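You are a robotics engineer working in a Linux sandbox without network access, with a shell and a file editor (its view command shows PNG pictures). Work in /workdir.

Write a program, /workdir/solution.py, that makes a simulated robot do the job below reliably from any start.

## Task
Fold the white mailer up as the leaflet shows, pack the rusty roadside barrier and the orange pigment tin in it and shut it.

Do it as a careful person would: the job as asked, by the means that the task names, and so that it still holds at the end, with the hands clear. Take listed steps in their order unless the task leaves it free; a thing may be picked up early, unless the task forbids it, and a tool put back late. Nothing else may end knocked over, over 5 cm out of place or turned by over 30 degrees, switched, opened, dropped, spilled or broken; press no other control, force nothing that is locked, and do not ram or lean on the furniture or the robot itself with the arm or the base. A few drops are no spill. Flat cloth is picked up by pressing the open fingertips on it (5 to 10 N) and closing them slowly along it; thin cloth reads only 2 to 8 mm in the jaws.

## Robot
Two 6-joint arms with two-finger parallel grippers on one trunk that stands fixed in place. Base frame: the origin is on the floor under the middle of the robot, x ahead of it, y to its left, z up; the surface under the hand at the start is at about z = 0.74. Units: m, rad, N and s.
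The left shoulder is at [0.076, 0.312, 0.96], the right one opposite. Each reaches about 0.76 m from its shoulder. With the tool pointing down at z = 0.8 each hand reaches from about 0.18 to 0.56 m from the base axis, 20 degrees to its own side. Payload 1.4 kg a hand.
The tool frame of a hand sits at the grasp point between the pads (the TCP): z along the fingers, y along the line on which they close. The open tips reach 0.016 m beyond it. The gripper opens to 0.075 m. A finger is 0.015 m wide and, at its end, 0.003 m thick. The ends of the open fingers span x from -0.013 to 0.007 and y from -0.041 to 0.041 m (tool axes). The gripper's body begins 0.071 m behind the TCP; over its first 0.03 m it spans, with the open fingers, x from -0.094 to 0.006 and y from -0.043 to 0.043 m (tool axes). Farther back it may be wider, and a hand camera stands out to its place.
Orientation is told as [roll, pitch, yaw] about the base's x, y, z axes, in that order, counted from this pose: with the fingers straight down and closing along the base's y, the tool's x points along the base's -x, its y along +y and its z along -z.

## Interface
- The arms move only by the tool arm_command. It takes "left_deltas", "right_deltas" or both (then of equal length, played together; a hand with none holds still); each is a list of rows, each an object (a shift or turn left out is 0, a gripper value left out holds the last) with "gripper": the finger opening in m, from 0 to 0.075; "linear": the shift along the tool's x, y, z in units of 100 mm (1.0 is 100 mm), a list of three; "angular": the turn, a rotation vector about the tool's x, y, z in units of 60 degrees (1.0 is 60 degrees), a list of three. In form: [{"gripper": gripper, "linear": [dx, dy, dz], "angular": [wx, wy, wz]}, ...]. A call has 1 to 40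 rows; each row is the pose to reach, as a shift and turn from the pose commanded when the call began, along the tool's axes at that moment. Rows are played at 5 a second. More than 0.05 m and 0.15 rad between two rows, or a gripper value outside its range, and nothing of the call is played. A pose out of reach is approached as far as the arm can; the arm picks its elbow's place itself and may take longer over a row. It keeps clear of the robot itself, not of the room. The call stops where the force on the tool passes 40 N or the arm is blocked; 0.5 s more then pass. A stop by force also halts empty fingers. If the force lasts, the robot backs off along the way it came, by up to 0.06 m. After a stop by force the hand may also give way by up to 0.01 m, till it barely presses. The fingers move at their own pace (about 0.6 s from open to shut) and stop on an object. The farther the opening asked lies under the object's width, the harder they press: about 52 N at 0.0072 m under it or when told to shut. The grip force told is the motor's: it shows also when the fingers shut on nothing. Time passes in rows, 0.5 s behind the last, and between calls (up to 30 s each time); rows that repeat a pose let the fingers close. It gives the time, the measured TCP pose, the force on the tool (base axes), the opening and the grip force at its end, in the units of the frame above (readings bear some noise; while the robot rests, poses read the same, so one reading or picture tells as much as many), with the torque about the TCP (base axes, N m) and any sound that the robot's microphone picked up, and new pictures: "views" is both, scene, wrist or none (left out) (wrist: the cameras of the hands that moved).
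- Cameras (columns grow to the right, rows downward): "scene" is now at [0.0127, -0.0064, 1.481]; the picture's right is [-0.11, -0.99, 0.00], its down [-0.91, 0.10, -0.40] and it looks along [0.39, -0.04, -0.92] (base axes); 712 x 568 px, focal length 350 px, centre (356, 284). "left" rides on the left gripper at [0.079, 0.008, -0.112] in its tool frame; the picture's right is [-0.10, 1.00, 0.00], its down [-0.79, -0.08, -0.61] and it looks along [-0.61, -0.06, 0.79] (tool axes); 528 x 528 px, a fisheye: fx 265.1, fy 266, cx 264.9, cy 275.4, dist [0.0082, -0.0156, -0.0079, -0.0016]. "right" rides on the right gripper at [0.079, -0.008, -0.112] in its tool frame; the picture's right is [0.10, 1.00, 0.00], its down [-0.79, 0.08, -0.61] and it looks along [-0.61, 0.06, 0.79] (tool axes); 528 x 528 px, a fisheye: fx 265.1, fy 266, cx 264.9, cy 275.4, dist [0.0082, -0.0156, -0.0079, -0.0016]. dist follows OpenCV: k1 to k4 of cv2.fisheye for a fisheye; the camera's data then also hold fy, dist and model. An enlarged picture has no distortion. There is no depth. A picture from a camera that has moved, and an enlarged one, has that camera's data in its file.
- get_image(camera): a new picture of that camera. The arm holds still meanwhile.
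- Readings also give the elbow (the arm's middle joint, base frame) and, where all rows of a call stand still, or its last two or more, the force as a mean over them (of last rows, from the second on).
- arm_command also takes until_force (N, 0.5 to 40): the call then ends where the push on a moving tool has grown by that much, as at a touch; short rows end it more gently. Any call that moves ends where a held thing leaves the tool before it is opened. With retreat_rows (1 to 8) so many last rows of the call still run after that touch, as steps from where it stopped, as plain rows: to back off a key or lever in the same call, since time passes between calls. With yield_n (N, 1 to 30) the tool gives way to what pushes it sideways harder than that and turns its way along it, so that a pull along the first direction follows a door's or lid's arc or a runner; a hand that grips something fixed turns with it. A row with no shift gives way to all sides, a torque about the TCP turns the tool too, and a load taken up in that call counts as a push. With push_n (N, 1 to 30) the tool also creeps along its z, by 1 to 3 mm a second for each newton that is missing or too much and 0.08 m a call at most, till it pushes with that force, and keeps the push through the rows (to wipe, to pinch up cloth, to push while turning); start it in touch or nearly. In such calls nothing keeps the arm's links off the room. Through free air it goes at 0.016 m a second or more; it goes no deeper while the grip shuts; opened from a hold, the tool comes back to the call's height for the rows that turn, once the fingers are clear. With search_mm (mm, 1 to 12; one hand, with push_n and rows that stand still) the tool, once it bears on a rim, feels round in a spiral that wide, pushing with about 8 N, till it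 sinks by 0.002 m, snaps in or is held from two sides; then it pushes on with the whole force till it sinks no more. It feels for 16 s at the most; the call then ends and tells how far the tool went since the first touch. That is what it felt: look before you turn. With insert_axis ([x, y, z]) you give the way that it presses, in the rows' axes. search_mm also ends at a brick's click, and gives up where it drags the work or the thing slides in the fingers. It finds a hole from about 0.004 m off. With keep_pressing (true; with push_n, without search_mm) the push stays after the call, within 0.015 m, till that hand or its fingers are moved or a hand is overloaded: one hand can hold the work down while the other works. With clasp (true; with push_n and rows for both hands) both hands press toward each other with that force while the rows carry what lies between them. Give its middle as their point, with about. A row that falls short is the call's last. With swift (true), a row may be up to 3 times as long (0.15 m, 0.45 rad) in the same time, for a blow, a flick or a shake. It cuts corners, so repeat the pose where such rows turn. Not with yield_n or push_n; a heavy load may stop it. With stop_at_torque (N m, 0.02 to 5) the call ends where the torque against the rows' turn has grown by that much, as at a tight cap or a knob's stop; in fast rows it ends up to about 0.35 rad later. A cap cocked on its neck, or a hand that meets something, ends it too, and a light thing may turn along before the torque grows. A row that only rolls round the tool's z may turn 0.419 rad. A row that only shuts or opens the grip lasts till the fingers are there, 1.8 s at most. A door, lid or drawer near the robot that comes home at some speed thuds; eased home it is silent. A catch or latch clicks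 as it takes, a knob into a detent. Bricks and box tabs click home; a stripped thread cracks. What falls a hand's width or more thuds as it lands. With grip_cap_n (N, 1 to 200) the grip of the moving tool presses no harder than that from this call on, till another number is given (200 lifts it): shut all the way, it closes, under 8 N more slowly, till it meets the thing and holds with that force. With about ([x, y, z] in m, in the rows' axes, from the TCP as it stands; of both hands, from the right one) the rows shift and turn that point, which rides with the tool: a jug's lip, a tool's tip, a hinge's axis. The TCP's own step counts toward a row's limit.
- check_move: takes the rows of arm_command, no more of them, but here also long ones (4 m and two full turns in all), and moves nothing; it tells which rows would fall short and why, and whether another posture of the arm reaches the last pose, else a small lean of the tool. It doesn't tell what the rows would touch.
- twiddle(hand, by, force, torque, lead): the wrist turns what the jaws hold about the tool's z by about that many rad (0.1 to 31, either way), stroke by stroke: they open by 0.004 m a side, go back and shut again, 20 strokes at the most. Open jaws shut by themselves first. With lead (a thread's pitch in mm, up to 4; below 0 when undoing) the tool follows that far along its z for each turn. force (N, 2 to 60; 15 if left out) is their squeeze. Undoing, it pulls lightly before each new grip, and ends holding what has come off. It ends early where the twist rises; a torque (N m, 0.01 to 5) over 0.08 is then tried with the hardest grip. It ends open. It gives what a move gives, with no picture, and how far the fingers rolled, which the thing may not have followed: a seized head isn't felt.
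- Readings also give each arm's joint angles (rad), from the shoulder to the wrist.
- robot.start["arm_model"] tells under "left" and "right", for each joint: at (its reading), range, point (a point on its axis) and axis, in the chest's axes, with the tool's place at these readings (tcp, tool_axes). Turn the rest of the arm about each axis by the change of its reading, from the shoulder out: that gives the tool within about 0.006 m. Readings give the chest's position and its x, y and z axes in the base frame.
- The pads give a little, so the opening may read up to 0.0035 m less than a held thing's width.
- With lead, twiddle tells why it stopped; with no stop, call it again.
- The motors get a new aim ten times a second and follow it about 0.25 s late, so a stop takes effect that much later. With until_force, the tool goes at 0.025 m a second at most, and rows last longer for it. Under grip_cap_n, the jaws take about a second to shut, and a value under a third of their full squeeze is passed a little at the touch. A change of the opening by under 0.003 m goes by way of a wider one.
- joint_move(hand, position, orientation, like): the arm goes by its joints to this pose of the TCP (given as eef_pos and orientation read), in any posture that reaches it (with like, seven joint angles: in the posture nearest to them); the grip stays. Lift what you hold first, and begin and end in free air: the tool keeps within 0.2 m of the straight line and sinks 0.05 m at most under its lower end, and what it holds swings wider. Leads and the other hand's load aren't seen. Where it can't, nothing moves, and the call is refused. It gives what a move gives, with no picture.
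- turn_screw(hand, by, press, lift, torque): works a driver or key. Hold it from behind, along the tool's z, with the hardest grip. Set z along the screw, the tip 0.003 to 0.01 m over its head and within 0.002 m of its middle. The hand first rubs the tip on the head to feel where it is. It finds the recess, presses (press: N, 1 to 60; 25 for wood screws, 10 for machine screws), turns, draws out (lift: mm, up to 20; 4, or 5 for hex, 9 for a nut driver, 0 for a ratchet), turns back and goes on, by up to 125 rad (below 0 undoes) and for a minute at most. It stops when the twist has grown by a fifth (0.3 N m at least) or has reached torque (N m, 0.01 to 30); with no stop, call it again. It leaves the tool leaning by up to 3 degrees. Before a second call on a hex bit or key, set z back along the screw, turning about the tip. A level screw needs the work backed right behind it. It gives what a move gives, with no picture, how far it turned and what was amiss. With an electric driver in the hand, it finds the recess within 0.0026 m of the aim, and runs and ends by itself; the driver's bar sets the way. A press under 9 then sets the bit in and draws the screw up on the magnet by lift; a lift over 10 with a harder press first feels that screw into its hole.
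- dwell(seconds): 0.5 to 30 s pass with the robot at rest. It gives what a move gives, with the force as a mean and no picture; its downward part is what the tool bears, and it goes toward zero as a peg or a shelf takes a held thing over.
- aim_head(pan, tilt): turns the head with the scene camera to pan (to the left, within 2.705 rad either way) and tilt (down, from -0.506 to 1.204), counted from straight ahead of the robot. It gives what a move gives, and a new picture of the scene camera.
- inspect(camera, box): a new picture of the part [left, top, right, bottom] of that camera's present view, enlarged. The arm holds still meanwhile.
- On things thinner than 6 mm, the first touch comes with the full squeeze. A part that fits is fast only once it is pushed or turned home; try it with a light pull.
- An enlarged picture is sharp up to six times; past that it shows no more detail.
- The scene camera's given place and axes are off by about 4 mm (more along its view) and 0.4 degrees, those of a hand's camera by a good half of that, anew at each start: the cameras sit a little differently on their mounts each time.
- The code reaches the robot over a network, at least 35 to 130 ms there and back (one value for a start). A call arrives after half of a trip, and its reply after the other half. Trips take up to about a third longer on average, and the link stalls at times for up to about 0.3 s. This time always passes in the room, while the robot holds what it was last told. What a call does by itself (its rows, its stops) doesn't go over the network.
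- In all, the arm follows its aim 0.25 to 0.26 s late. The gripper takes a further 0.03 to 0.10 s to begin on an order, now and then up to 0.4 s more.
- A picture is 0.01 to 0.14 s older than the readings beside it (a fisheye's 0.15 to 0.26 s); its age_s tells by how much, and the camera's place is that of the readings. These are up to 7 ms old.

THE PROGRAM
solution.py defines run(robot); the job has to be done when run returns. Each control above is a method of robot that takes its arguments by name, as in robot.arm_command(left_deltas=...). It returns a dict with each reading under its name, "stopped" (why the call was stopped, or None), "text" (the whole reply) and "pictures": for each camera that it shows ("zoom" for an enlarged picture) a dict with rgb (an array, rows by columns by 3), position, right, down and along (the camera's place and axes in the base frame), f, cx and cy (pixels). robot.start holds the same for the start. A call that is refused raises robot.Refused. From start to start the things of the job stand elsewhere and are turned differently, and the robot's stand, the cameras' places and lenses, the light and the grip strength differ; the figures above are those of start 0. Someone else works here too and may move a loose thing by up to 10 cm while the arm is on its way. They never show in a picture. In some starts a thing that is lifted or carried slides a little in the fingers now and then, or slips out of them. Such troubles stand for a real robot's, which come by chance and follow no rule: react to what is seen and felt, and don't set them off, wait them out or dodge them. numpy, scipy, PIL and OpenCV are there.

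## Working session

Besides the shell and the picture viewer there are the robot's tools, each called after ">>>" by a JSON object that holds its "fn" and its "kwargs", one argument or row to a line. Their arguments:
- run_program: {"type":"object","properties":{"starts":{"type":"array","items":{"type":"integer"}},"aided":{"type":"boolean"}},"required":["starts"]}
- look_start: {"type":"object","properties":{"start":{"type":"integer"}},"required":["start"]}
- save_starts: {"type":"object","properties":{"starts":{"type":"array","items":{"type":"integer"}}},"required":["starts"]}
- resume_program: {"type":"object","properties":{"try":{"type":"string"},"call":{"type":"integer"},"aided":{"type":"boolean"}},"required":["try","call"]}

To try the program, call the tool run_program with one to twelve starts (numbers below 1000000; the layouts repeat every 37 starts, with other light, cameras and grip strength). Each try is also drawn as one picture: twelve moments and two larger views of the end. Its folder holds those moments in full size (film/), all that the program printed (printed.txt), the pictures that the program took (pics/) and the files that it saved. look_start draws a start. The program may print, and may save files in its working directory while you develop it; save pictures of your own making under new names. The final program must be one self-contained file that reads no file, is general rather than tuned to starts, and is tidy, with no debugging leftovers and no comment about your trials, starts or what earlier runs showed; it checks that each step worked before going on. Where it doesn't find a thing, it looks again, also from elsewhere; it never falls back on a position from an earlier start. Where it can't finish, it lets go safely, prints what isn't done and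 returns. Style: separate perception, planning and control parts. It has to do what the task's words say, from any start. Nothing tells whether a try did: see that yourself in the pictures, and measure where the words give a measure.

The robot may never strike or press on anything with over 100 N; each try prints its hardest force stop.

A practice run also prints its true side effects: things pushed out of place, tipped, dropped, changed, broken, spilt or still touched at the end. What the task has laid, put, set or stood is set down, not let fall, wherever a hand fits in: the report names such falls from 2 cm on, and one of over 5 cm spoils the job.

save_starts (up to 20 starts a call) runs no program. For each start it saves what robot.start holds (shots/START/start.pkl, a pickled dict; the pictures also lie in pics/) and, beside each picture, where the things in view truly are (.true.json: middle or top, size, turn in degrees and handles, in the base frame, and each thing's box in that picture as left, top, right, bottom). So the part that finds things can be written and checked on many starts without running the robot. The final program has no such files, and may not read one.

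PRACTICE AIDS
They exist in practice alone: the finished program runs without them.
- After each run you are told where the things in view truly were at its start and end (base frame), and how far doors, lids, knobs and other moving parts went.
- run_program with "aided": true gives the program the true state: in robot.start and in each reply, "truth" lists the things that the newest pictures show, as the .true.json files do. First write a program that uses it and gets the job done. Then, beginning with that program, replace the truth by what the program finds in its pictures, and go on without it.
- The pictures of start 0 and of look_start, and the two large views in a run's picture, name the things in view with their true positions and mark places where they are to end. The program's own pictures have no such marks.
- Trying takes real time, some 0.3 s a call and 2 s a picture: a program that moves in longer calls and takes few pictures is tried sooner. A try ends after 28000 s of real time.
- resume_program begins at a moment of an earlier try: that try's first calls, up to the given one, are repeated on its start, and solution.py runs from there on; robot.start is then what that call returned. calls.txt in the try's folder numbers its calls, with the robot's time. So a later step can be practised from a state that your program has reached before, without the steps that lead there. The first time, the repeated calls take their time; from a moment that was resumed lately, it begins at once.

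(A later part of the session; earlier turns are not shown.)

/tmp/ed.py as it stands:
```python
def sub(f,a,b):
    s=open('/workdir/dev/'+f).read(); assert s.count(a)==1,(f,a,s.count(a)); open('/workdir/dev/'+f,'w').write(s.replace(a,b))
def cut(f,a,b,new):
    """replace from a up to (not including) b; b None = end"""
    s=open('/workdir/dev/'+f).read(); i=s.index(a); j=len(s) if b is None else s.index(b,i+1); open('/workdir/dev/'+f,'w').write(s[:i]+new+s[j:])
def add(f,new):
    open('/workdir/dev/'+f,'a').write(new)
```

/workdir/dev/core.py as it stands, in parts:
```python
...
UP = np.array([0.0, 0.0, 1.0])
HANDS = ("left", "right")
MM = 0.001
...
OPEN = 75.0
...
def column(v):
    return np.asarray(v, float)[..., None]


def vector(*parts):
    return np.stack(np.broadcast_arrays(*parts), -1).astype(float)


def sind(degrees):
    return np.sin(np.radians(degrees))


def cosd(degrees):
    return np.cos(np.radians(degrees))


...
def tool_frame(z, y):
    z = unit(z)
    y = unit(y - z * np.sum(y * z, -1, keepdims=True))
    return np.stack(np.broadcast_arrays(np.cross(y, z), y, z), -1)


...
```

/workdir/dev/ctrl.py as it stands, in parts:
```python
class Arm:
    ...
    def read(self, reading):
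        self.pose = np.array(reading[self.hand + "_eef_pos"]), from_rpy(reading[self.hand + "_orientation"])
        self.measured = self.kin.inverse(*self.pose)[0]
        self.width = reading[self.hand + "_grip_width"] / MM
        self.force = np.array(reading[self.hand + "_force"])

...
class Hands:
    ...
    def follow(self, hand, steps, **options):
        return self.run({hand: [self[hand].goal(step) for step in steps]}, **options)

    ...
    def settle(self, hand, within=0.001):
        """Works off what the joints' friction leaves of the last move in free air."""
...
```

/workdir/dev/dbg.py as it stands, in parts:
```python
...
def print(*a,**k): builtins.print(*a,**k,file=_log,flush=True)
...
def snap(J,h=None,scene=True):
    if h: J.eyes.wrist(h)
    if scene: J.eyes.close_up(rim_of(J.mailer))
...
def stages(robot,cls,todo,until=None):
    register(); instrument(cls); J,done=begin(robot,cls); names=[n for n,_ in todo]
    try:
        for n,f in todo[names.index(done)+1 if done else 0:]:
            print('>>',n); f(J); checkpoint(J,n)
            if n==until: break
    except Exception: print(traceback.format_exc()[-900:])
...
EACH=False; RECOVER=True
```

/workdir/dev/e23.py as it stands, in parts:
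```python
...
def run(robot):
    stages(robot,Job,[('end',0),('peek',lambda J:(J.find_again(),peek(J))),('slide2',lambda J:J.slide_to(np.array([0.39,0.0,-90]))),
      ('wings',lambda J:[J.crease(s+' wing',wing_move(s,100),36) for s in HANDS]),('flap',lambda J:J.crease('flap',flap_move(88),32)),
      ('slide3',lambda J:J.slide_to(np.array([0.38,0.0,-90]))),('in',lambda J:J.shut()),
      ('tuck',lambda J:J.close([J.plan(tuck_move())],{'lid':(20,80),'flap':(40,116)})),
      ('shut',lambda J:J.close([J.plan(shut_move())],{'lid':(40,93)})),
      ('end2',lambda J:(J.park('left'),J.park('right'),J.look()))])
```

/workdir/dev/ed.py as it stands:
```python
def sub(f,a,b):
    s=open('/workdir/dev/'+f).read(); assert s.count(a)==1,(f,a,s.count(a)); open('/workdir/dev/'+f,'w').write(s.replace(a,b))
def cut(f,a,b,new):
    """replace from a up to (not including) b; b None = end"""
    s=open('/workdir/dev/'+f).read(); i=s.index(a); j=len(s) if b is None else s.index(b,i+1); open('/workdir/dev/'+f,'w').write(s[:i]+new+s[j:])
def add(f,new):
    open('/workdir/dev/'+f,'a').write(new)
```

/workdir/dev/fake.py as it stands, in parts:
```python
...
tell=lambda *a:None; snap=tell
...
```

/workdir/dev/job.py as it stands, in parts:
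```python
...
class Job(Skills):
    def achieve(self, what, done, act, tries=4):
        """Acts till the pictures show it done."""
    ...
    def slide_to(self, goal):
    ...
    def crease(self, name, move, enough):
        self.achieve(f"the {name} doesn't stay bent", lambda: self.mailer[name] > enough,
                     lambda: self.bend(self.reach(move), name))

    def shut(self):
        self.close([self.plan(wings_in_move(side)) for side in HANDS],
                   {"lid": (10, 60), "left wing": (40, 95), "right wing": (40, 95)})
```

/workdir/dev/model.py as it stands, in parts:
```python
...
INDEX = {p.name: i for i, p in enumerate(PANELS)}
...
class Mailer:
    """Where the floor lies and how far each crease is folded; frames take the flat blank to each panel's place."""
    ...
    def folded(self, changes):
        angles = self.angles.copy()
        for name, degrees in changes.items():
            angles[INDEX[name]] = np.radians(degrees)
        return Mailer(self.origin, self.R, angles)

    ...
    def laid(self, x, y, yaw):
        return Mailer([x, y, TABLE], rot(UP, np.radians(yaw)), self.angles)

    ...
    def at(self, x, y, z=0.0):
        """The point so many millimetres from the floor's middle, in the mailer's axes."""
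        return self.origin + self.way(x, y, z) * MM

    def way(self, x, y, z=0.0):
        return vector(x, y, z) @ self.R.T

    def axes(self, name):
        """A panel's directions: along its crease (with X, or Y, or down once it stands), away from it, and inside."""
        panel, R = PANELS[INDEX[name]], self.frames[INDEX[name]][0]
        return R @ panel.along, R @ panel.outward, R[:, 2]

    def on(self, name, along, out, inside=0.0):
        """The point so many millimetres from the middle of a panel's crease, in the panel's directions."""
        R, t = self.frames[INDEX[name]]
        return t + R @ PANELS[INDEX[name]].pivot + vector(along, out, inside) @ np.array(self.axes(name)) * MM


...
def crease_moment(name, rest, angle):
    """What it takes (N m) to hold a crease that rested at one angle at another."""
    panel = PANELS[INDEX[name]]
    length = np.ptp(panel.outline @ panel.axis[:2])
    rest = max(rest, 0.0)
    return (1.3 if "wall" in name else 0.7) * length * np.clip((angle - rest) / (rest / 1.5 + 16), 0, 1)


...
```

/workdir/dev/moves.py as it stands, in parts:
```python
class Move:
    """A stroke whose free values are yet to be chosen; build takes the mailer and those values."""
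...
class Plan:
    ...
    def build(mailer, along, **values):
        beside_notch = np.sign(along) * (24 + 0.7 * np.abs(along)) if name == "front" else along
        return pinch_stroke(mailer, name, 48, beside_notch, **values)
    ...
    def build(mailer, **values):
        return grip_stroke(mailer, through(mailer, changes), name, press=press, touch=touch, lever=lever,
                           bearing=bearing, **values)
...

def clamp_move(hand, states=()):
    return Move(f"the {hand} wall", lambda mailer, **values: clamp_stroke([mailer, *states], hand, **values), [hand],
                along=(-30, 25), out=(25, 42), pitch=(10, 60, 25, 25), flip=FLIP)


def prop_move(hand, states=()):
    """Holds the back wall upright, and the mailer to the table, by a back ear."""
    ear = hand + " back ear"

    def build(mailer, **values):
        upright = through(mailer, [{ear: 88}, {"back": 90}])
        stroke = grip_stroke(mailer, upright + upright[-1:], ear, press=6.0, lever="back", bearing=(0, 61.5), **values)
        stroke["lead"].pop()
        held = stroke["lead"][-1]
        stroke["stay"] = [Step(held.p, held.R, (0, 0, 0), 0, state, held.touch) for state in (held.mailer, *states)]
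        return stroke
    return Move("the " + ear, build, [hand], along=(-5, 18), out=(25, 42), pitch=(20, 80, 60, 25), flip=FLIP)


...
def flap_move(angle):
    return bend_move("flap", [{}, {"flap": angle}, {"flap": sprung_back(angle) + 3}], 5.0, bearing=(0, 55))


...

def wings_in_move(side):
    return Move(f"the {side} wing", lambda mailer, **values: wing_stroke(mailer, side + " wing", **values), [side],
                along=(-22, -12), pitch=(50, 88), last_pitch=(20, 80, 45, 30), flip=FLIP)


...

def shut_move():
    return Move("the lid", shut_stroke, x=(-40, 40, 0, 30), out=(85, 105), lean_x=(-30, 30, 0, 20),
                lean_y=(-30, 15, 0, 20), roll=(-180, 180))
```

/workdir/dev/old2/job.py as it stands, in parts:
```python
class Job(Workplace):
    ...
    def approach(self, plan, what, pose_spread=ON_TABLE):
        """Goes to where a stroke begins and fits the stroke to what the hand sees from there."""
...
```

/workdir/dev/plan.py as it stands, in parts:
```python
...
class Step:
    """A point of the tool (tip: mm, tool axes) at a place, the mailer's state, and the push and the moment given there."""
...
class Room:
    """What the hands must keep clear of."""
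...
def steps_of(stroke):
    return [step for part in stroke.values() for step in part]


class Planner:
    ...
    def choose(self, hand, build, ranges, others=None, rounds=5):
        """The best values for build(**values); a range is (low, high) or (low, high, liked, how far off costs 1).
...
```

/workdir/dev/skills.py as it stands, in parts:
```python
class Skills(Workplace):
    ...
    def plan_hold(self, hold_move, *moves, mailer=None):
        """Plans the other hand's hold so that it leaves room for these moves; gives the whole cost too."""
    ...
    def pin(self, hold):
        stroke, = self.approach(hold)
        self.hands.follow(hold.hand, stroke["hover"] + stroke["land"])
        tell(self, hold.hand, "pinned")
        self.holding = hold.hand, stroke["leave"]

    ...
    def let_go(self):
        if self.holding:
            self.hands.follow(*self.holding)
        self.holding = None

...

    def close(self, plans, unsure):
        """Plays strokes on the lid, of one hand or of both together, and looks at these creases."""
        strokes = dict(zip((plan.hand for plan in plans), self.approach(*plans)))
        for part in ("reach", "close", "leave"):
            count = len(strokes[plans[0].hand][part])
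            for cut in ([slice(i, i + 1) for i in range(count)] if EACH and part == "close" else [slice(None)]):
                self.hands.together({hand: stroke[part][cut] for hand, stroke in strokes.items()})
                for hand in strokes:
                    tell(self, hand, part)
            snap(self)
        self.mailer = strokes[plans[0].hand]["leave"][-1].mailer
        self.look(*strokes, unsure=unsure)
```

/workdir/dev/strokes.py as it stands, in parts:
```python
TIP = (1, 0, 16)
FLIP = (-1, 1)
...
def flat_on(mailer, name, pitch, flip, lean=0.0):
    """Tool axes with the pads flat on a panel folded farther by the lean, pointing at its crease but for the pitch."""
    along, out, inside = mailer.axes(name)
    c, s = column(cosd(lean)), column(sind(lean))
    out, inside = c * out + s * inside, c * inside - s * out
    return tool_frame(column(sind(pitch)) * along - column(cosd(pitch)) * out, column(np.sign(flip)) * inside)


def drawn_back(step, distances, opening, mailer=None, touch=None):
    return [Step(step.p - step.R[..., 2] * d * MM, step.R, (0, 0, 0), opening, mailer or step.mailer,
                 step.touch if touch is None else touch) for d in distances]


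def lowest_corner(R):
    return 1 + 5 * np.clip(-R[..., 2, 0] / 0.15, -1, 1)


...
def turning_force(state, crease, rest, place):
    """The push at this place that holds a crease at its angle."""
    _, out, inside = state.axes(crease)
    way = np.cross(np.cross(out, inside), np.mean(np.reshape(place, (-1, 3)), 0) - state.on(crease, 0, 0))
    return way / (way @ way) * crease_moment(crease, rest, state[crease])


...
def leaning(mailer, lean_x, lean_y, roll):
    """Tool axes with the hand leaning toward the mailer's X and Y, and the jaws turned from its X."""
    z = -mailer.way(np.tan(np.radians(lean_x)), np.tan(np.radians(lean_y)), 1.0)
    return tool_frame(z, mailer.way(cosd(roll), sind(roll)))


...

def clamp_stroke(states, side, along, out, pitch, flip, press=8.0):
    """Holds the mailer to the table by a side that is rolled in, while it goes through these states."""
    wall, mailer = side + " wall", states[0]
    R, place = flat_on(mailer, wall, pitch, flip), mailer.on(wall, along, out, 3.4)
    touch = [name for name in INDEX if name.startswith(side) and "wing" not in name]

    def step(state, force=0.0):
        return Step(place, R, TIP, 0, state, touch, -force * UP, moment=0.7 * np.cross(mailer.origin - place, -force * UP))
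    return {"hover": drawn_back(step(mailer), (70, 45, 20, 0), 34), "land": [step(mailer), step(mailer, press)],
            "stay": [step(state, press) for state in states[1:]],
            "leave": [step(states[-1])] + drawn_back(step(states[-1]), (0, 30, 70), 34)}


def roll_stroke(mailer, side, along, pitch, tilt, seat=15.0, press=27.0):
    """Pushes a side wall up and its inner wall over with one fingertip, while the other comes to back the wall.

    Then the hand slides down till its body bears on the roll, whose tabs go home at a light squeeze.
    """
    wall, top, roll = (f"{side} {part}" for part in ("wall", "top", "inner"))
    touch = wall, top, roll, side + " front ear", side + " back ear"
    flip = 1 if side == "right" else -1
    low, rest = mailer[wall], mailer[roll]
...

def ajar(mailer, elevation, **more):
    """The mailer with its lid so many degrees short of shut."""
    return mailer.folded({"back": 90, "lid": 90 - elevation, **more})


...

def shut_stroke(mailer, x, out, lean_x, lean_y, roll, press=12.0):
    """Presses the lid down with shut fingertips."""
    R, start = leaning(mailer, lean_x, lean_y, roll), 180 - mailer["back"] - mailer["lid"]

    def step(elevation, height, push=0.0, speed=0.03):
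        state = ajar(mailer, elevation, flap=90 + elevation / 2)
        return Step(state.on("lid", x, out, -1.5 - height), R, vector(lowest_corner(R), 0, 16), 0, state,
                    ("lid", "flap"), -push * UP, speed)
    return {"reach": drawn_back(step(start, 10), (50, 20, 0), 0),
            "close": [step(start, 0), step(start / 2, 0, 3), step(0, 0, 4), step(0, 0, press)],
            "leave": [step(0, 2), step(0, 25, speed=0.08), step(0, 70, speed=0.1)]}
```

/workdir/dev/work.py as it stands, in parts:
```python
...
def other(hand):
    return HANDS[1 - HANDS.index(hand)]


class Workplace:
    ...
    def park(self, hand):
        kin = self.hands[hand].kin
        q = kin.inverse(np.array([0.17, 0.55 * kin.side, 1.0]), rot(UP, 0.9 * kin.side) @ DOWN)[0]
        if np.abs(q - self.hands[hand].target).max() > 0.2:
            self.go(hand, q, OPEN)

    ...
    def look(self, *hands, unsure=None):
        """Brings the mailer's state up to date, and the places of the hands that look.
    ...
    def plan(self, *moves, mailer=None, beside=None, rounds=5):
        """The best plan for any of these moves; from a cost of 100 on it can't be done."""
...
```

```bash
cd /workdir
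cat > /tmp/p.py <<'E'
from ed import *
cut('strokes.py','def clamp_stroke','def roll_stroke','''def clamp_stroke(states, name, along, out, pitch, flip, press=8.0):
    """Holds the mailer to the table by a wall that is locked, while it goes through these states."""
    mailer, side = states[0], name.split()[0]
    R, place = flat_on(mailer, name, pitch, flip), mailer.on(name, along, out, 3.4 * (side in HANDS))
    touch = [panel for panel in INDEX if panel.startswith(side) and "wing" not in panel]

    def step(state, force=0.0):
        return Step(place, R, TIP, 0, state, touch, -force * UP, moment=0.7 * np.cross(mailer.origin - place, -force * UP))
    return {"hover": drawn_back(step(mailer), (70, 45, 20, 0), 34), "land": [step(mailer), step(mailer, press)],
            "stay": [step(state, press) for state in states[1:]],
            "leave": [step(states[-1])] + drawn_back(step(states[-1]), (0, 30, 70), 34)}


''')
cut('strokes.py','def ajar','def shut_stroke','''def leading_corner(R, way):
    return 1 + 6 * np.clip(R[..., 0] @ way / 0.15, -1, 1)


def wing_stroke(mailer, name, along, pitch, flip, out=36.0):
    """Pushes a wing over with one fingertip, while the other goes behind the lid, and pinches it flat."""
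    rest, flat = mailer[name], mailer.folded({name: 0})
    R, (_, outward, inside) = flat_on(flat, name, pitch, flip), flat.axes(name)

    def step(angle, clear, rested=rest, lift=0.0):
        state = mailer.folded({name: angle})
        place, thick = state.on(name, along, out, -1.5 - lift), 3 * (angle < 85)
        opening = max(out * sind(angle) - (1.5 + lift) * cosd(angle) + 1.5 + clear - thick, 0)
        push = turning_force(state, name, rested, place)
        return Step(place, R, vector(leading_corner(R, -outward), np.sign(flip) * (opening / 2 + thick), 16), opening,
                    state, (name, "lid"), push - inside * min(push @ inside, 0), 0.04)
    first, last = step(rest, 12, lift=7), step(95, 9, 95, 6)
    return {"reach": drawn_back(first, (75, 45, 20, 0), first.opening),
            "close": [step(angle, clear) for angle, clear in ((rest + 12, 10), (85, 8), (105, 5), (128, 2), (152, 0), (178, -4))],
            "leave": [step(160, 6, 160, 3), step(128, 8, 128, 4), *drawn_back(last, (0, 25, 60), last.opening)]}


def ajar(mailer, elevation, **more):
    """The mailer with its lid so many degrees short of shut."""
    return mailer.folded({"lid": 180 - mailer["back"] - elevation, **more})


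def tuck_stroke(mailer, along, pitch, flip, lean, out=40.0, press=10.0):
    """One fingertip bends the flap under; the other lands on the lid, brings it down and presses it shut.

    The nearer to the hinge it lands, the less the two push the mailer along the table.
    """
    start, rest, across = 180 - mailer["back"] - mailer["lid"], mailer["flap"], mailer.way(1, 0)

    def pose(state, place, finger, slope, opening, push):
        span, down = mailer.way(0, cosd(slope), sind(slope)), mailer.way(0, sind(slope), -cosd(slope))
        R = tool_frame(column(cosd(pitch)) * down + column(sind(pitch)) * across, column(np.sign(flip)) * span)
        return Step(place + column(along) * across * MM, R,
                    vector(leading_corner(R, -UP), finger * np.sign(flip) * opening / 2, 16), opening, state,
                    ("flap", "lid"), push, 0.04)

    def astride(elevation, flap, slope, opening=None, lift=0.0):
        state = ajar(mailer, elevation, flap=flap)
        place, hinge, inside = state.on("flap", 0, out, -1.5 - lift), state.on("lid", 0, 0, -1.5), state.axes("lid")[2]
        push = turning_force(state, "flap", rest, place)
        if opening is None:
            span = mailer.way(0, cosd(slope), sind(slope))
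            opening = min((hinge - place) @ inside / (span @ inside) / MM, OPEN)
            lacking = crease_moment("lid", mailer["lid"], state["lid"]) - np.cross(place - hinge, push) @ across
            push = push + inside * lacking / np.linalg.norm(place + span * opening * MM - hinge)
        return pose(state, place, -1, slope, opening, push)

    def on_lid(elevation, spot, force, lift=0.0):
        state = ajar(mailer, elevation, flap=90 + elevation * 0.7)
        return pose(state, state.on("lid", 0, spot, -1.5 - lift), 1, 4, OPEN, -force * UP)
    first, high = astride(start, rest, lean, 36, 7), max(start - 20, 46)
    return {"reach": drawn_back(first, (45, 20, 0), first.opening),
            "close": [astride(start - 1, rest + 4, lean, 36), astride(start - 10, (rest + 85) / 2, lean * 0.7, 40),
                      astride((start + 2 * high) / 3, 85, lean * 0.35, 46), astride(high, 104, 0),
                      *(astride(e, flap, slope) for e, flap, slope in
                        (((high + 40) / 2, 112, -3), (40, 114, -3), (31, 114, 1), (24, 111, 7))),
                      on_lid(15, 60, 2), on_lid(6, 68, 3), on_lid(0, 70, 4), on_lid(-2, 70, press)],
            "leave": [on_lid(0, 70, 0, lift) for lift in (3, 25, 70)]}


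''')
sub('moves.py','''def clamp_move(hand, states=()):
    return Move(f"the {hand} wall", lambda mailer, **values: clamp_stroke([mailer, *states], hand, **values), [hand],
                along=(-30, 25), out=(25, 42), pitch=(10, 60, 25, 25), flip=FLIP)
''','''def clamp_move(hand, states=()):
    wall = hand + " wall"
    return Move("the " + wall, lambda mailer, **values: clamp_stroke([mailer, *states], wall, **values), [hand],
                along=(-30, 25), out=(25, 42), pitch=(10, 60, 25, 25), flip=FLIP)


def front_clamp_move(hand, states=()):
    return Move("the front", lambda mailer, **values: clamp_stroke([mailer, *states], "front", **values), [hand],
                along=(-55, 55, 0, 40), out=(25, 38), pitch=(-45, 45, 0, 30), flip=FLIP)
''')
cut('moves.py','def wings_in_move','def shut_move','''def wing_flat_move(side):
    wing = side + " wing"
    return Move("the " + wing, lambda mailer, **values: wing_stroke(mailer, wing, **values), [side],
                along=(-28, 0), pitch=(10, 55, 25, 25), flip=FLIP)


def tuck_move():
    return Move("the flap", tuck_stroke, along=(-45, 45, 0, 30), pitch=(-45, 45, 0, 25), lean=(0, 35, 0, 25), flip=FLIP)


''')
cut('skills.py','    def close(self',None,'''    def close(self, plan, unsure):
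        """Plays a stroke on the lid and looks at these creases."""
        hand, (stroke,) = plan.hand, self.approach(plan)
        self.hands.follow(hand, stroke["reach"])
        for steps in ([[s] for s in stroke["close"]] if EACH else [stroke["close"]]):
            self.hands.follow(hand, steps)
            tell(self, hand, "close")
        snap(self)
        self.hands.follow(hand, stroke["leave"])
        self.mailer = stroke["leave"][-1].mailer
        self.look(hand, unsure=unsure)
''')
cut('job.py','    def shut(self',None,'''    def flatten_wing(self, side):
        """Pinches a wing against the lid, from where it springs back square."""
        wing = side + " wing"

        def flatten():
            if not self.holding:
                self.pin(self.plan_hold(front_clamp_move, wing_flat_move(side))[1])
            self.close(self.plan(wing_flat_move(side)), {wing: (35, 115)})
        self.achieve(f"the {wing} doesn't stay square", lambda: self.mailer[wing] > 86, flatten, 3)
        self.let_go()
''')
E
PYTHONPATH=dev python3 /tmp/p.py; cat /tmp/t.py | head -40; cat dev/fake.py; cat mkd.sh last.sh
```

```text
import os; os.environ['PARTS']='core model vision survey plan strokes moves why'
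exec(open('/workdir/dev/lib.py').read())
room=Room(); room.near=0.3; pl=Planner(room)
box=Mailer([0,0,0],np.eye(3)).folded({**{n:90 for n in INDEX if n.split()[-1] in('ear','wall','top','inner')},'front':85,'back':88})
def show(tag,mv,m,v=False):
    for h in mv.hands:
        c,val=pl.choose(h,lambda **k:mv.build(m,**k),mv.ranges)
        print(f'  {tag} {h[0]} {c:.1f}',' '.join(f'{k}={x:.0f}' for k,x in val.items()),end=' |')
        if v and c>8: print('\n'+why(pl,h,mv.build(m,**val)))
for pose in [(.38,.05,-90),(.42,.05,-90),(.46,.05,-90),(.42,0,-90),(.42,.1,-90)]:
    m=box.laid(*pose); print(pose); v=pose==(.42,.05,-90)
    show('flap',flap_move(92),m,v); print()
    m=m.folded({'flap':45})
    for lid in (45,52):
        for s in HANDS: show(f'wing{lid}',wing_move(s,lid),m,v)
        print()
    m=m.folded({'left wing':90,'right wing':90,'lid':46})
    show('tuck',tuck_move(),m,v); show('shut',shut_move(),m.folded({'lid':69,'flap':100}),v); print()
"""dry run: fake.py checkpoint  (perfect arms, looks change nothing)"""
import sys,os,time; os.chdir('/tmp'); cp=sys.argv[1]
src=open('/workdir/solution.py').read().replace("open('/workdir/resume.txt').read().strip()",repr(cp)).replace("_log=open('log.txt','w')","_log=sys.stdout").replace("import builtins, pickle","import sys, builtins, pickle")
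exec(src); exec(open('/workdir/dev/why.py').read())
def play(s,rows,**o):
    SPY.n+=1
    for h,poses in rows.items():
        a=s[h]; *a.aim,a.opening=poses[-1]; a.adrift=False; a.width=max(a.opening,3) if a.opening!=40 else 68
        a.measured=a.target-a.offsets-a.kin.sag(a.target)+a.kin.FLEX*a.torque; a.pose=a.kin.forward(a.measured)[:2]; SPY.t+=0.2*len(poses)+0.6
    s.clicks+=1; return True
Hands.play=play
def instrument(cls):
    cls.look=lambda s,*a,**k:None; cls.find_again=lambda s:setattr(s,"mailer",s.mailer.folded(s.mailer.locked())); globals()["peek"]=lambda J:0; cp0=globals()["checkpoint"]; globals()["checkpoint"]=lambda J,n:(cp0(J,n),print(est_line(J.mailer)))
    ch=Planner.choose
    def choose2(s,hand,build,ranges,*a,**k):
        t=time.time(); c,v=ch(s,hand,build,ranges,*a,**k)
        if not getattr(s,'quiet',0):
            print(f"  plan {hand[0].upper()} {c:.1f}",' '.join(f'{k}={x:.0f}' for k,x in v.items()),f'{time.time()-t:.1f}s')
            if c>float(os.environ.get('WHY',1e9)): print(why(s,hand,build(**v),*a[:1]))
        return c,v
    Planner.choose=choose2
tell=lambda *a:None; snap=tell
class R: start={'time':1}; Refused=Exception; dwell=lambda **k:{}
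run(R)
./mk.sh core model vision survey plan strokes moves ctrl eyes work skills job dbg "$@"
#!/bin/bash
# last.sh [width] [tail]
cd /workdir; n=$(ls runs | tail -1 | cut -c1-3); for d in runs/${n}_*; do echo "### $d"; cat $d/log.txt $d/printed.txt | grep -vE '^ +[~^]+$' | sed -E -e 's/(L|R)(fe|be|wall|top|inner)=(9[01]|8[89]) //g' -e 's/; the commanded pose.*//' -e 's/\(the readings are.*//' | cut -c1-${1:-240} | tail -n ${2:-200}; done; date
```

```bash
cd /workdir; cat > /tmp/t.py <<'E'
import os; os.environ['PARTS']='core model vision survey plan strokes moves why'
exec(open('/workdir/dev/lib.py').read())
room=Room(); room.near=0.3; pl=Planner(room)
box=Mailer([0,0,0],np.eye(3)).folded({**{n:90 for n in INDEX if n.split()[-1] in('ear','wall','top','inner')},'front':86,'back':87})
def show(tag,mv,m,v=False):
    for h in mv.hands:
        c,val=pl.choose(h,lambda **k:mv.build(m,**k),mv.ranges)
        print(f'  {tag} {h[0]} {c:.1f}',' '.join(f'{k}={x:.0f}' for k,x in val.items()),end=' |')
        if v and c>8: print('\n'+why(pl,h,mv.build(m,**val)))
    return val
E
cat > /tmp/t1.py <<'E'
exec(open('/tmp/t.py').read())
for pose in [(.385,0,-90),(.415,.018,-97),(.37,0,-90)]:
    m=box.laid(*pose); print(pose); v=pose==(.385,0,-90)
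    m=m.folded({'left wing':45,'right wing':45})
    for s in HANDS: show('wing',wing_flat_move(s),m,v)
    print()
    m=m.folded({'left wing':93,'right wing':93})
    show('flap',flap_move(88),m,v); print()
    m=m.folded({'flap':43})
    val=show('tuck',tuck_move(),m,v); print()
for s in steps_of(tuck_stroke(m,**val)): print(round(180-s.mailer['back']-s.mailer['lid']),round(s.mailer['flap']),round(float(s.opening)),(s.push@m.R).round(1),((s.p-m.origin)@m.R*1000).round())
E
python3 /tmp/t1.py
```

```text
(0.385, 0, -90)
  wing l 0.2 along=-28 pitch=34 flip=1 |  wing r 0.2 along=-27 pitch=34 flip=-1 |
  flap l 2.4 along=49 out=31 pitch=46 flip=-0 |  flap r 2.7 along=-47 out=35 pitch=-46 flip=0 |
  tuck l 1.0 along=-3 pitch=17 lean=18 flip=1 |  tuck r 1.0 along=-3 pitch=-18 lean=18 flip=-1 |
(0.415, 0.018, -97)
  wing l 6.0 along=0 pitch=51 flip=1 |  wing r 0.2 along=-6 pitch=15 flip=0 |
  flap l 4.8 along=-18 out=39 pitch=50 flip=1 |  flap r 1.6 along=-18 out=30 pitch=-47 flip=1 |
  tuck l 1.2 along=-4 pitch=17 lean=20 flip=0 |  tuck r 1.4 along=2 pitch=-21 lean=21 flip=-1 |
(0.37, 0, -90)
  wing l 0.3 along=-27 pitch=36 flip=0 |  wing r 0.3 along=-28 pitch=35 flip=-1 |
  flap l 2.3 along=49 out=30 pitch=42 flip=-1 |  flap r 2.1 along=-49 out=28 pitch=-42 flip=1 |
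  tuck l 0.9 along=-8 pitch=14 lean=17 flip=1 |  tuck r 0.8 along=1 pitch=-15 lean=17 flip=-1 |
93 43 36 [0. 0. 0.] [ 10.  52. 286.]
93 43 36 [0. 0. 0.] [  4.  59. 263.]
93 43 36 [0. 0. 0.] [ -2.  64. 244.]
92 47 36 [-0.  -0.2 -0.2] [ -2.  54. 237.]
83 64 40 [ 0.  -0.5 -1.3] [ -2.  29. 221.]
80 85 46 [ 0.   0.2 -2.7] [ -2.  25. 202.]
73 104 43 [ 0.   0.7 -2.8] [ -2.  16. 179.]
56 112 49 [ 0.   1.  -2.6] [ -2.  -0. 150.]
40 114 64 [ 0.   1.2 -2.8] [ -2.  -7. 121.]
31 114 73 [-0.   1.3 -3.1] [ -2.  -8. 107.]
24 111 75 [-0.   1.8 -2.7] [ -2. -13.  97.]
15 101 75 [ 0.  0. -2.] [ -2. -31.  98.]
6 94 75 [ 0.  0. -3.] [ -2. -41.  90.]
0 90 75 [ 0.  0. -4.] [ -2. -44.  83.]
-2 89 75 [  0.   0. -10.] [ -2. -44.  80.]
0 90 75 [0. 0. 0.] [ -2. -44.  86.]
0 90 75 [0. 0. 0.] [ -2. -44. 108.]
0 90 75 [0. 0. 0.] [ -2. -44. 153.]
```

```bash
cd /workdir; cat > dev/e24.py <<'E'
EACH=True; RECOVER=True
def run(robot):
    stages(robot,Job,[('wings',0),('rflat',lambda J:J.flatten_wing('right')),('lflat',lambda J:J.flatten_wing('left')),
      ('flap',lambda J:J.crease('flap',flap_move(88),32)),
      ('tuck',lambda J:J.close(J.plan(tuck_move()),{'lid':(20,95),'flap':(40,116)})),
      ('end2',lambda J:(J.park('left'),J.park('right'),J.look()))])
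E
./mkd.sh e24; echo /workdir/runs/050_start2/cp_wings.pkl > resume.txt; WHY=10 python3 dev/fake.py $(cat resume.txt)
```

```text
>> rflat
  plan R 0.1 along=-4 pitch=16 flip=1 0.9s
  plan L 0.0 along=-0 out=29 pitch=0 flip=1 1.4s
  plan R 0.2 along=0 pitch=16 flip=0 1.1s
== rflat call 500 t=37 real=3
front=86 back=86 Lfe=90 Lbe=90 Lwall=90 Ltop=90 Linner=90 Lwing=47 Rfe=90 Rbe=90 Rwall=90 Rtop=90 Rinner=90 Rwing=95 @420,13,-97
>> lflat
  plan L 129.2 along=0 pitch=47 flip=0 0.8s
reach: J4=96, J4=86, ., .
close: ., ., ., ., ., .
leave: ., ., ., ., J4=82
  plan R 0.0 along=1 out=28 pitch=0 flip=-1 1.3s
  plan L 129.2 along=-0 pitch=47 flip=0 1.0s
reach: J4=96, J4=86, ., .
close: ., ., ., ., ., .
leave: ., ., ., ., J4=82
  plan R 0.0 along=-0 out=31 pitch=-0 flip=-0 1.3s
  plan L 129.2 along=0 pitch=47 flip=1 1.0s
reach: J4=96, J4=86, ., .
close: ., ., ., ., ., .
leave: ., ., ., ., J4=82
  plan R 0.0 along=-0 out=25 pitch=0 flip=-1 1.4s
  plan L 129.2 along=0 pitch=47 flip=1 1.0s
reach: J4=96, J4=86, ., .
close: ., ., ., ., ., .
leave: ., ., ., ., J4=82
  plan R 0.0 along=0 out=26 pitch=-0 flip=-1 1.3s
  plan L 129.2 along=0 pitch=47 flip=0 1.1s
reach: J4=96, J4=86, ., .
close: ., ., ., ., ., .
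leave: ., ., ., ., J4=82
Traceback (most recent call last):
  File "<string>", line 2098, in stages
  File "<string>", line 2114, in <lambda>
  File "<string>", line 2001, in flatten_wing
  File "<string>", line 1876, in achieve
  File "<string>", line 2000, in flatten
  File "<string>", line 1854, in close
  File "<string>", line 1722, in approach
sol.Stuck: no hand can get at the left wing
```

```bash
cd /workdir; cat > /tmp/p.py <<'E'
from ed import *
sub('strokes.py','drawn_back(first, (75, 45, 20, 0), first.opening),\n            "close": [step(angle','drawn_back(first, (50, 25, 0), first.opening),\n            "close": [step(angle')
sub('strokes.py','drawn_back(last, (0, 25, 60), last.opening)','drawn_back(last, (0, 25, 45), last.opening)')
sub('e24.py',"('wings',0),","('wings',0),('slide3',lambda J:J.slide_to(np.array([0.38,0.0,-90]))),")
E
PYTHONPATH=dev python3 /tmp/p.py; ./mkd.sh e24;  WHY=10 python3 dev/fake.py $(cat resume.txt) | grep -v ^front
```

```text
>> slide3
  plan L 0.0 along=2 out=29 pitch=0 flip=1 1.0s
== slide3 call 496 t=23 real=3
>> rflat
  plan R 0.1 along=-2 pitch=16 flip=0 0.8s
  plan L 0.0 along=-2 out=31 pitch=0 flip=0 1.4s
  plan R 0.1 along=-6 pitch=16 flip=1 1.0s
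== rflat call 508 t=48 real=6
>> lflat
  plan L 0.1 along=-5 pitch=16 flip=-1 1.0s
  plan R 0.0 along=-0 out=32 pitch=0 flip=-1 1.5s
  plan L 0.1 along=-4 pitch=16 flip=-0 1.0s
== lflat call 521 t=85 real=11
>> flap
  plan L 1.7 along=17 out=36 pitch=50 flip=-0 0.9s
== flap call 529 t=108 real=13
>> tuck
  plan L 1.0 along=-1 pitch=14 lean=21 flip=1 1.0s
== tuck call 544 t=132 real=14
>> end2
== end2 call 545 t=138 real=15
```

>>> {"fn": "resume_program", "kwargs": {
  "try": "050_start2",
  "call": 487,
  "aided": true
}}

```text
start 2: the program ran to its end; ended at 1235 s after 85 calls; force stops 0; side effects: order box right dust is still touched; order box left dust is still touched; picture: runs/052_start2/film.png
truly, at the start (base frame, m): white mailer middle [0.426, 0.18, 0.741], turned -42.0 degrees; rusty roadside barrier middle [0.4, -0.359, 0.752], turned 166.0 degrees; white mailer inside top [0.429, 0.183, 0.743], turned -42.0 degrees; orange pigment tin middle [0.401, -0.219, 0.749], turned 87.0 degrees; white mailer right front ear middle [0.454, 0.03, 0.741], turned to -0.0 degrees (shut 90.0, open 0.0); white mailer left inner wall middle [0.277, 0.317, 0.741], turned to 0.0 degrees (shut 90.0, open 0.0); white mailer left wall top middle [0.303, 0.293, 0.741], turned to 0.0 degrees (shut 90.0, open 0.0); white mailer left back ear middle [0.398, 0.331, 0.741], turned to 0.0 degrees (shut 90.0, open 0.0); white mailer left outer wall middle [0.329, 0.269, 0.741], turned to 0.0 degrees (shut 90.0, open 0.0); mailer leaflet middle [0.687, -0.216, 0.873], turned -95.0 degrees; white mailer front wall middle [0.363, 0.111, 0.741], turned to 0.0 degrees (shut 90.0, open 0.0); white mailer left lid wing middle [0.47, 0.394, 0.741],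 turned to 0.0 degrees (shut 90.0, open 0.0); white mailer right inner wall middle [0.576, 0.044, 0.741], turned to 0.0 degrees (shut 90.0, open 0.0); white mailer right wall top middle [0.549, 0.068, 0.741], turned to 0.0 degrees (shut 90.0, open 0.0); white mailer right outer wall middle [0.523, 0.092, 0.741], turned to 0.0 degrees (shut 90.0, open 0.0); white mailer left front ear middle [0.273, 0.194, 0.741], turned to -0.0 degrees (shut 90.0, open 0.0)
truly, at the end (base frame, m): white mailer middle [0.206, -0.003, 0.718], turned -90.0 degrees; rusty roadside barrier middle [0.4, -0.359, 0.752], turned 166.0 degrees; orange pigment tin middle [0.401, -0.219, 0.749], turned 87.0 degrees; white mailer lid middle [0.218, -0.003, 0.862], turned to 0.4 degrees (shut 90.0, open 0.0); white mailer back wall middle [0.25, -0.003, 0.775], turned to 84.1 degrees (shut 90.0, open 0.0); white mailer left lid wing middle [0.195, 0.083, 0.854], turned to 91.7 degrees (shut 90.0, open 0.0); white mailer tuck flap middle [0.171, -0.003, 0.932], turned to 40.6 degrees (shut 90.0, open 0.0); white mailer right lid wing middle [0.195, -0.089, 0.854], turned to 91.0 degrees (shut 90.0, open 0.0); white mailer left back ear middle [0.224, 0.092, 0.764], turned to 89.5 degrees (shut 90.0, open 0.0); white mailer left wall top middle [0.177, 0.092, 0.776], turned to 87.1 degrees (shut 90.0, open 0.0); white mailer left inner wall middle [0.191, 0.089, 0.748], turned to 92.3 degrees (shut 90.0, open 0.0); white mailer left outer wall middle [0.191, 0.096, 0.747], turned to 89.5 degrees (shut 90.0, open 0.0); white mailer right outer wall middle [0.191, -0.101, 0.747], turned to 89.7 degrees (shut 90.0, open 0.0); white mailer front wall middle [0.135, -0.003, 0.719], turned to 87.7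 degrees (shut 90.0, open 0.0); green rag middle [0.377, -0.574, 0.761], its own corners [[0.382, -0.514, 0.742], [0.295, -0.549, 0.742], [0.452, -0.553, 0.764], [0.479, -0.562, 0.741]], 24% lying open; mailer leaflet middle [0.687, -0.216, 0.873], turned -95.0 degrees
truly, parts that move: white mailer right front ear turns from 90 (shut) to 0 (open) degrees: -0 at the start, -0 to 89.5 on the way, 89.5 at the end; white mailer left inner wall turns from 90 (shut) to 0 (open) degrees: 0 at the start, 0 to 92.3 on the way, 92.3 at the end; white mailer left wall top turns from 90 (shut) to 0 (open) degrees: 0 at the start, 0 to 87.5 on the way, 87.1 at the end; white mailer left back ear turns from 90 (shut) to 0 (open) degrees: 0 at the start, 0 to 89.5 on the way, 89.5 at the end; white mailer left outer wall turns from 90 (shut) to 0 (open) degrees: 0 at the start, 0 to 89.5 on the way, 89.5 at the end; white mailer front wall turns from 90 (shut) to 0 (open) degrees: 0 at the start, 0 to 88.5 on the way, 87.7 at the end; white mailer left lid wing turns from 90 (shut) to 0 (open) degrees: 0 at the start, 0 to 172 on the way, 91.7 at the end; white mailer right inner wall turns from 90 (shut) to 0 (open) degrees: 0 at the start, 0 to 101.7 on the way, 101.7 at the end
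```

```bash
cd /workdir; ./last.sh
```

```text
### runs/052_start2
>> slide3
  plan(1) the front L 0.0 along=2 out=29 pitch=0 flip=1
  [491] look 198/256 front=87 back=87 lid=-4 Lwing=47 Rwing=38 @417,14,-97 | true: lid=-0 Rtop=78 Rinner=102 415,18,-97
  [493] gripped L tip[-1, -62, 29] err[-3, 2, -1] w=2.2 F[2, 2, 2] | front=88 back=84 Ltop=87 Linner=92 Lwing=47 Rtop=78 Rinner=102 Rwing=43 @418,18,-97 z3 tilt2
  [494] led L tip[4, -61, 31] err[-2, 5, 0] w=1.9 F[1, 2, -1] |  @418,16,-95 z1 tilt1
  [495] led L tip[13, -75, 30] err[-2, 5, 0] w=2.2 F[1, 2, 1] |  @404,13,-92
  [496] led L tip[22, -88, 31] err[-4, 5, 1] w=1.9 F[4, 5, -1] |  @389,7,-90 z1 tilt1
  [497] led L tip[26, -94, 30] err[-3, 4, 0] w=1.9 F[6, 5, -2] |  @384,5,-89 z4 tilt3
  [500] look 162/221 front=87 back=87 lid=-5 flap=4 Lwing=47 Rwing=37 @384,0,-90 | true: lid=-0 Rtop=78 Rinner=102 382,5,-89
== slide3 call 500 t=1107 real=185
>> rflat
  plan(2) the front L 0.0 along=-2 out=31 pitch=0 flip=0
  [503] look 156/214 front=87 back=87 lid=-5 flap=4 Lwing=46 Rwing=37 @385,2,-89 | true: lid=-0 Rtop=78 Rinner=102 382,5,-89
  [504] pinned L tip[-5, -62, 28] err[-3, 1, -4] w=1.9 F[2, 1, 9] |  @385,6,-89 z2 tilt2
  plan(1) the right wing R 0.1 along=-28 pitch=31 flip=-0
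  [508] look 210/253 front=86 back=87 Lwing=47 Rwing=41 @383,3,-89 | true: Rtop=78 Rinner=102 385,6,-89 z2 tilt2
  [510] close R tip[112, 66, 149] err[-1, -1, 1] w=36.2 F[1, 4, 0] | lid=2 Rwing=57 @385,6,-89 z2 tilt2
  [511] close R tip[93, 60, 150] err[-2, 0, 1] w=45.1 F[5, 7, -3] | Rwing=89 @385,6,-89 z2 tilt2
  [512] close R tip[81, 60, 150] err[-1, 1, 1] w=41.0 F[3, 3, -1] | Rwing=109 @385,6,-89 z2 tilt2
  [513] close R tip[69, 61, 149] err[-1, 1, 0] w=33.2 F[1, -3, 0] | Rwing=127 @385,6,-88 z2 tilt2
  [514] close R tip[62, 70, 148] err[2, 5, 0] w=19.4 F[2, -8, 3] | lid=0 Rwing=150 @385,8,-88 z2 tilt1
  [515] close R tip[61, 75, 147] err[6, 4, 0] w=5.7 F[5, -2, 0] | Rwing=172 @383,9,-88 z2 tilt1
  [519] look 262/306 front=86 back=87 lid=-4 Lwing=45 Rwing=90 @384,5,-88 | true: Rtop=78 Rinner=102 383,9,-88 z1 tilt1
== rflat call 520 t=1138 real=260
>> lflat
  plan(2) the front R 0.0 along=-0 out=32 pitch=0 flip=-1
  [524] look 170/202 front=87 back=87 lid=-4 Lwing=44 Rwing=91 @385,7,-89 | true: Rtop=78 Rinner=102 383,9,-88
  [525] pinned R tip[-3, -66, 32] err[-2, -3, -2] w=1.9 F[-3, 2, 9] | Rwing=92 @381,9,-88 z2 tilt1
  plan(1) the left wing L 0.2 along=-4 pitch=16 flip=-1
  [528] look 112/200 front=86 back=87 lid=-4 Lwing=43 Rwing=91 @381,4,-88 | true: Rtop=78 Rinner=102 380,9,-88 z2 tilt1
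  [530] close L tip[-114, 65, 124] err[-3, 0, 0] w=37.3 F[-3, 6, -2] | Lwing=54 @380,9,-88 z2 tilt1
  [531] close L tip[-95, 60, 124] err[-2, 1, 0] w=45.4 F[-3, 2, -1] | Lwing=85 @380,9,-88 z1 tilt1
  [532] close L tip[-85, 60, 124] err[-3, 2, 0] w=41.3 F[-4, 7, -2] | Lwing=102 @380,9,-88 z1 tilt1
  [533] close L tip[-73, 61, 124] err[-5, 2, 0] w=32.4 F[-1, -5, 1] | Lwing=123 @380,9,-88
  [534] close L tip[-64, 68, 122] err[-6, 4, -2] w=19.4 F[-3, -3, 1] | lid=-2 Lwing=147 @380,8,-88
  [535] close L tip[-62, 74, 121] err[-8, 5, -2] w=5.9 F[-3, -4, 1] | Lwing=172 @380,7,-88
  [539] look 132/222 front=87 back=87 lid=-5 Lwing=89 Rwing=91 @382,2,-89 | true: Rtop=78 Rinner=102 380,7,-88
== lflat call 540 t=1183 real=350
>> flap
  plan(1) the flap L 1.6 along=-4 out=28 pitch=50 flip=-0
  [544] look 328/367 front=86 back=87 lid=-4 Lwing=91 Rwing=91 @382,3,-89 | true: Rtop=78 380,7,-88
  [546] gripped L tip[-6, 87, 209] err[-2, 2, -4] w=2.2 F[0, 1, 2] | Lwing=92 @380,7,-88 z2 tilt1
  [547] led L tip[-7, 64, 206] err[-2, 0, -2] w=2.2 F[1, 2, 5] | lid=5 flap=38 @380,7,-88 z3 tilt2
  [548] led L tip[-6, 57, 191] err[-2, 3, 1] w=1.9 F[0, 1, 6] | flap=85 @380,8,-89 z4 tilt4
  [549] led L tip[-6, 65, 204] err[-2, 2, -3] w=1.9 F[-1, -2, 2] | lid=1 flap=44 @382,5,-88
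  [552] look 284/350 front=86 back=87 lid=-4 flap=44 Lwing=91 Rwing=91 @385,3,-89 | true: lid=1 Rtop=78 383,5,-88
== flap call 552 t=1209 real=400
>> tuck
  plan(1) the flap L 1.0 along=-4 pitch=16 lean=19 flip=1
  [555] look 324/415 front=86 back=87 flap=41 Lwing=91 Rwing=92 @385,2,-89 | true: lid=1 Rtop=78 Rinner=102 383,5,-88
  [557] close L tip[1, 71, 225] err[-1, 4, 0] w=35.9 F[4, 6, 3] | lid=3 flap=42 @382,5,-88
  [558] close L tip[0, 42, 210] err[-1, 2, 1] w=40.0 F[6, 9, 4] | lid=8 flap=53 @360,4,-86
  [559] close L tip[0, 37, 184] err[-1, 5, -6] w=45.9 F[-2, -3, -1] | lid=5 flap=42 @320,1,-84
  [560] close L tip[-1, 29, 160] err[-3, 8, -6] w=41.8 F[-4, -4, -1] |  @310,1,-84
  [561] close L tip[-1, 14, 139] err[-3, 12, 2] w=47.8 F[-1, 1, 2] | lid=2 @283,-2,-81
  [562] close L tip[-3, 6, 103] err[-4, 13, -2] w=63.7 F[0, 1, 2] |  @274,-3,-84 z2 tilt6
  [563] close L tip[-3, 3, 83] err[-4, 11, -8] w=72.6 F[4, 6, -1] |  @271,-4,-85 z3 tilt9
  [564] close L tip[-3, 1, 77] err[-4, 12, -5] w=72.6 F[2, 4, -1] |  @266,-4,-88 z3 tilt11
  [565] close L tip[-5, -34, 73] err[-6, -3, -9] w=72.6 F[4, 6, 0] | lid=1 @206,-3,-90 z-23 tilt26
  [566] close L tip[-9, -44, 64] err[-10, -3, -10] w=72.6 F[3, 3, 1] |  @205,-3,-90 z-23 tilt26
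  [567] close L tip[-11, -50, 53] err[-12, -7, -14] w=72.6 F[-1, 0, 2] |  @205,-3,-90 z-23 tilt26
  [568] close L tip[-25, -67, 33] err[-25, -23, -31] w=72.6 F[-1, 0, 1] |  @206,-3,-90 z-23 tilt26
  [572] look 48/205 front=86 back=87 lid=94 flap=90 Lwing=91 Rwing=92 @374,5,-91 | true: lid=0 flap=41 Rtop=78 Rinner=102 206,-3,-90 z-23 tilt26
Traceback (most recent call last):
  File "solution.py", line 2098, in stages
    print('>>',n); f(J); checkpoint(J,n)
  File "solution.py", line 2116, in <lambda>
    ('tuck',lambda J:J.close(J.plan(tuck_move()),{'lid':(20,95),'flap':(40,116)})),
  File "solution.py", line 1862, in close
    self.look(hand, unsure=unsure)
  File "solution.py", line 1669, in look
    raise Astray
sol.Astray

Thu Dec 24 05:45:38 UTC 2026
```

```bash
cd /workdir
cat > /tmp/p.py <<'E'
from ed import *
sub('strokes.py','def roll_stroke','''def rim_stroke(states, side, y, lean_x, lean_y, flip, opening=50.0, press=18.0):
    """Presses on the top of a side with one fingertip, clear of the lid; the other finger hangs outside."""
    mailer, way = states[0], 1 if side == "right" else -1
    R = leaning(mailer, way * lean_x, lean_y, 90 * (1 - way * np.sign(flip)))
    touch = [panel for panel in INDEX if panel.startswith(side)] + ["lid face"]

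    def step(state, height, force=0.0, speed=0.05):
        return Step(mailer.at(way * 95.5, y, 68 + height), R, vector(lowest_corner(R), -np.sign(flip) * opening / 2, 16),
                    opening, state, touch, -force * mailer.way(way * 0.1, 0, 1), speed)
    return {"hover": drawn_back(step(mailer, 6), (55, 25, 0), opening),
            "land": [step(mailer, 0, 0, 0.02), step(mailer, -1, press, 0.03)],
            "stay": [step(state, -1, press) for state in states[1:]],
            "leave": [step(states[-1], 0, 0, 0.03)] + drawn_back(step(states[-1], 6), (0, 25, 60), opening)}


def roll_stroke''')
sub('moves.py','def prop_move','''def rim_move(hand, states=()):
    return Move(f"the {hand} top", lambda mailer, **values: rim_stroke([mailer, *states], hand, **values), [hand],
                y=(-35, 30, -5, 30), lean_x=(20, 40, 25, 15), lean_y=(-25, 15, 0, 20), flip=FLIP)


def prop_move''')
sub('moves.py','def tuck_move():\n    return Move("the flap", tuck_stroke, along=(-45, 45, 0, 30), pitch=(-45, 45, 0, 25), lean=(0, 35, 0, 25), flip=FLIP)',
'def tuck_move(hand):\n    return Move("the flap", tuck_stroke, [hand], along=(-45, 45, 0, 30), pitch=(-45, 45, 0, 25), lean=(0, 35, 0, 25),\n                flip=FLIP)')
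sub('skills.py','''        self.hands.follow(hold.hand, stroke["hover"] + stroke["land"])
''','''        self.hands.follow(hold.hand, stroke["hover"])
        self.hands.settle(hold.hand)
        self.hands.follow(hold.hand, stroke["land"])
''')
add('job.py','''
    def shut(self):
        _, hold = min((self.plan_hold(rim_move, tuck_move(hand)) for hand in HANDS), key=lambda pair: pair[0])
        self.pin(hold)
        self.close(self.plan(tuck_move(other(hold.hand))), {"lid": (-5, 95), "flap": (40, 116)})
        self.let_go()
''')
sub('e24.py',"J.close(J.plan(tuck_move()),{'lid':(20,95),'flap':(40,116)})","J.shut()")
E
PYTHONPATH=dev python3 /tmp/p.py; ./mkd.sh e24; echo /workdir/runs/052_start2/cp_flap.pkl > resume.txt; WHY=10 python3 dev/fake.py $(cat resume.txt) | grep -v ^front
```

```text
>> tuck
  plan L 1.0 along=-4 pitch=16 lean=19 flip=1 1.0s
  plan R 0.0 y=-5 lean_x=25 lean_y=-0 flip=-1 1.5s
  plan R 1.1 along=6 pitch=-13 lean=23 flip=-1 0.7s
  plan L 0.0 y=-5 lean_x=26 lean_y=0 flip=0 1.5s
  plan L 1.1 along=0 pitch=16 lean=20 flip=1 1.2s
== tuck call 572 t=49 real=6
>> end2
== end2 call 574 t=59 real=6
```

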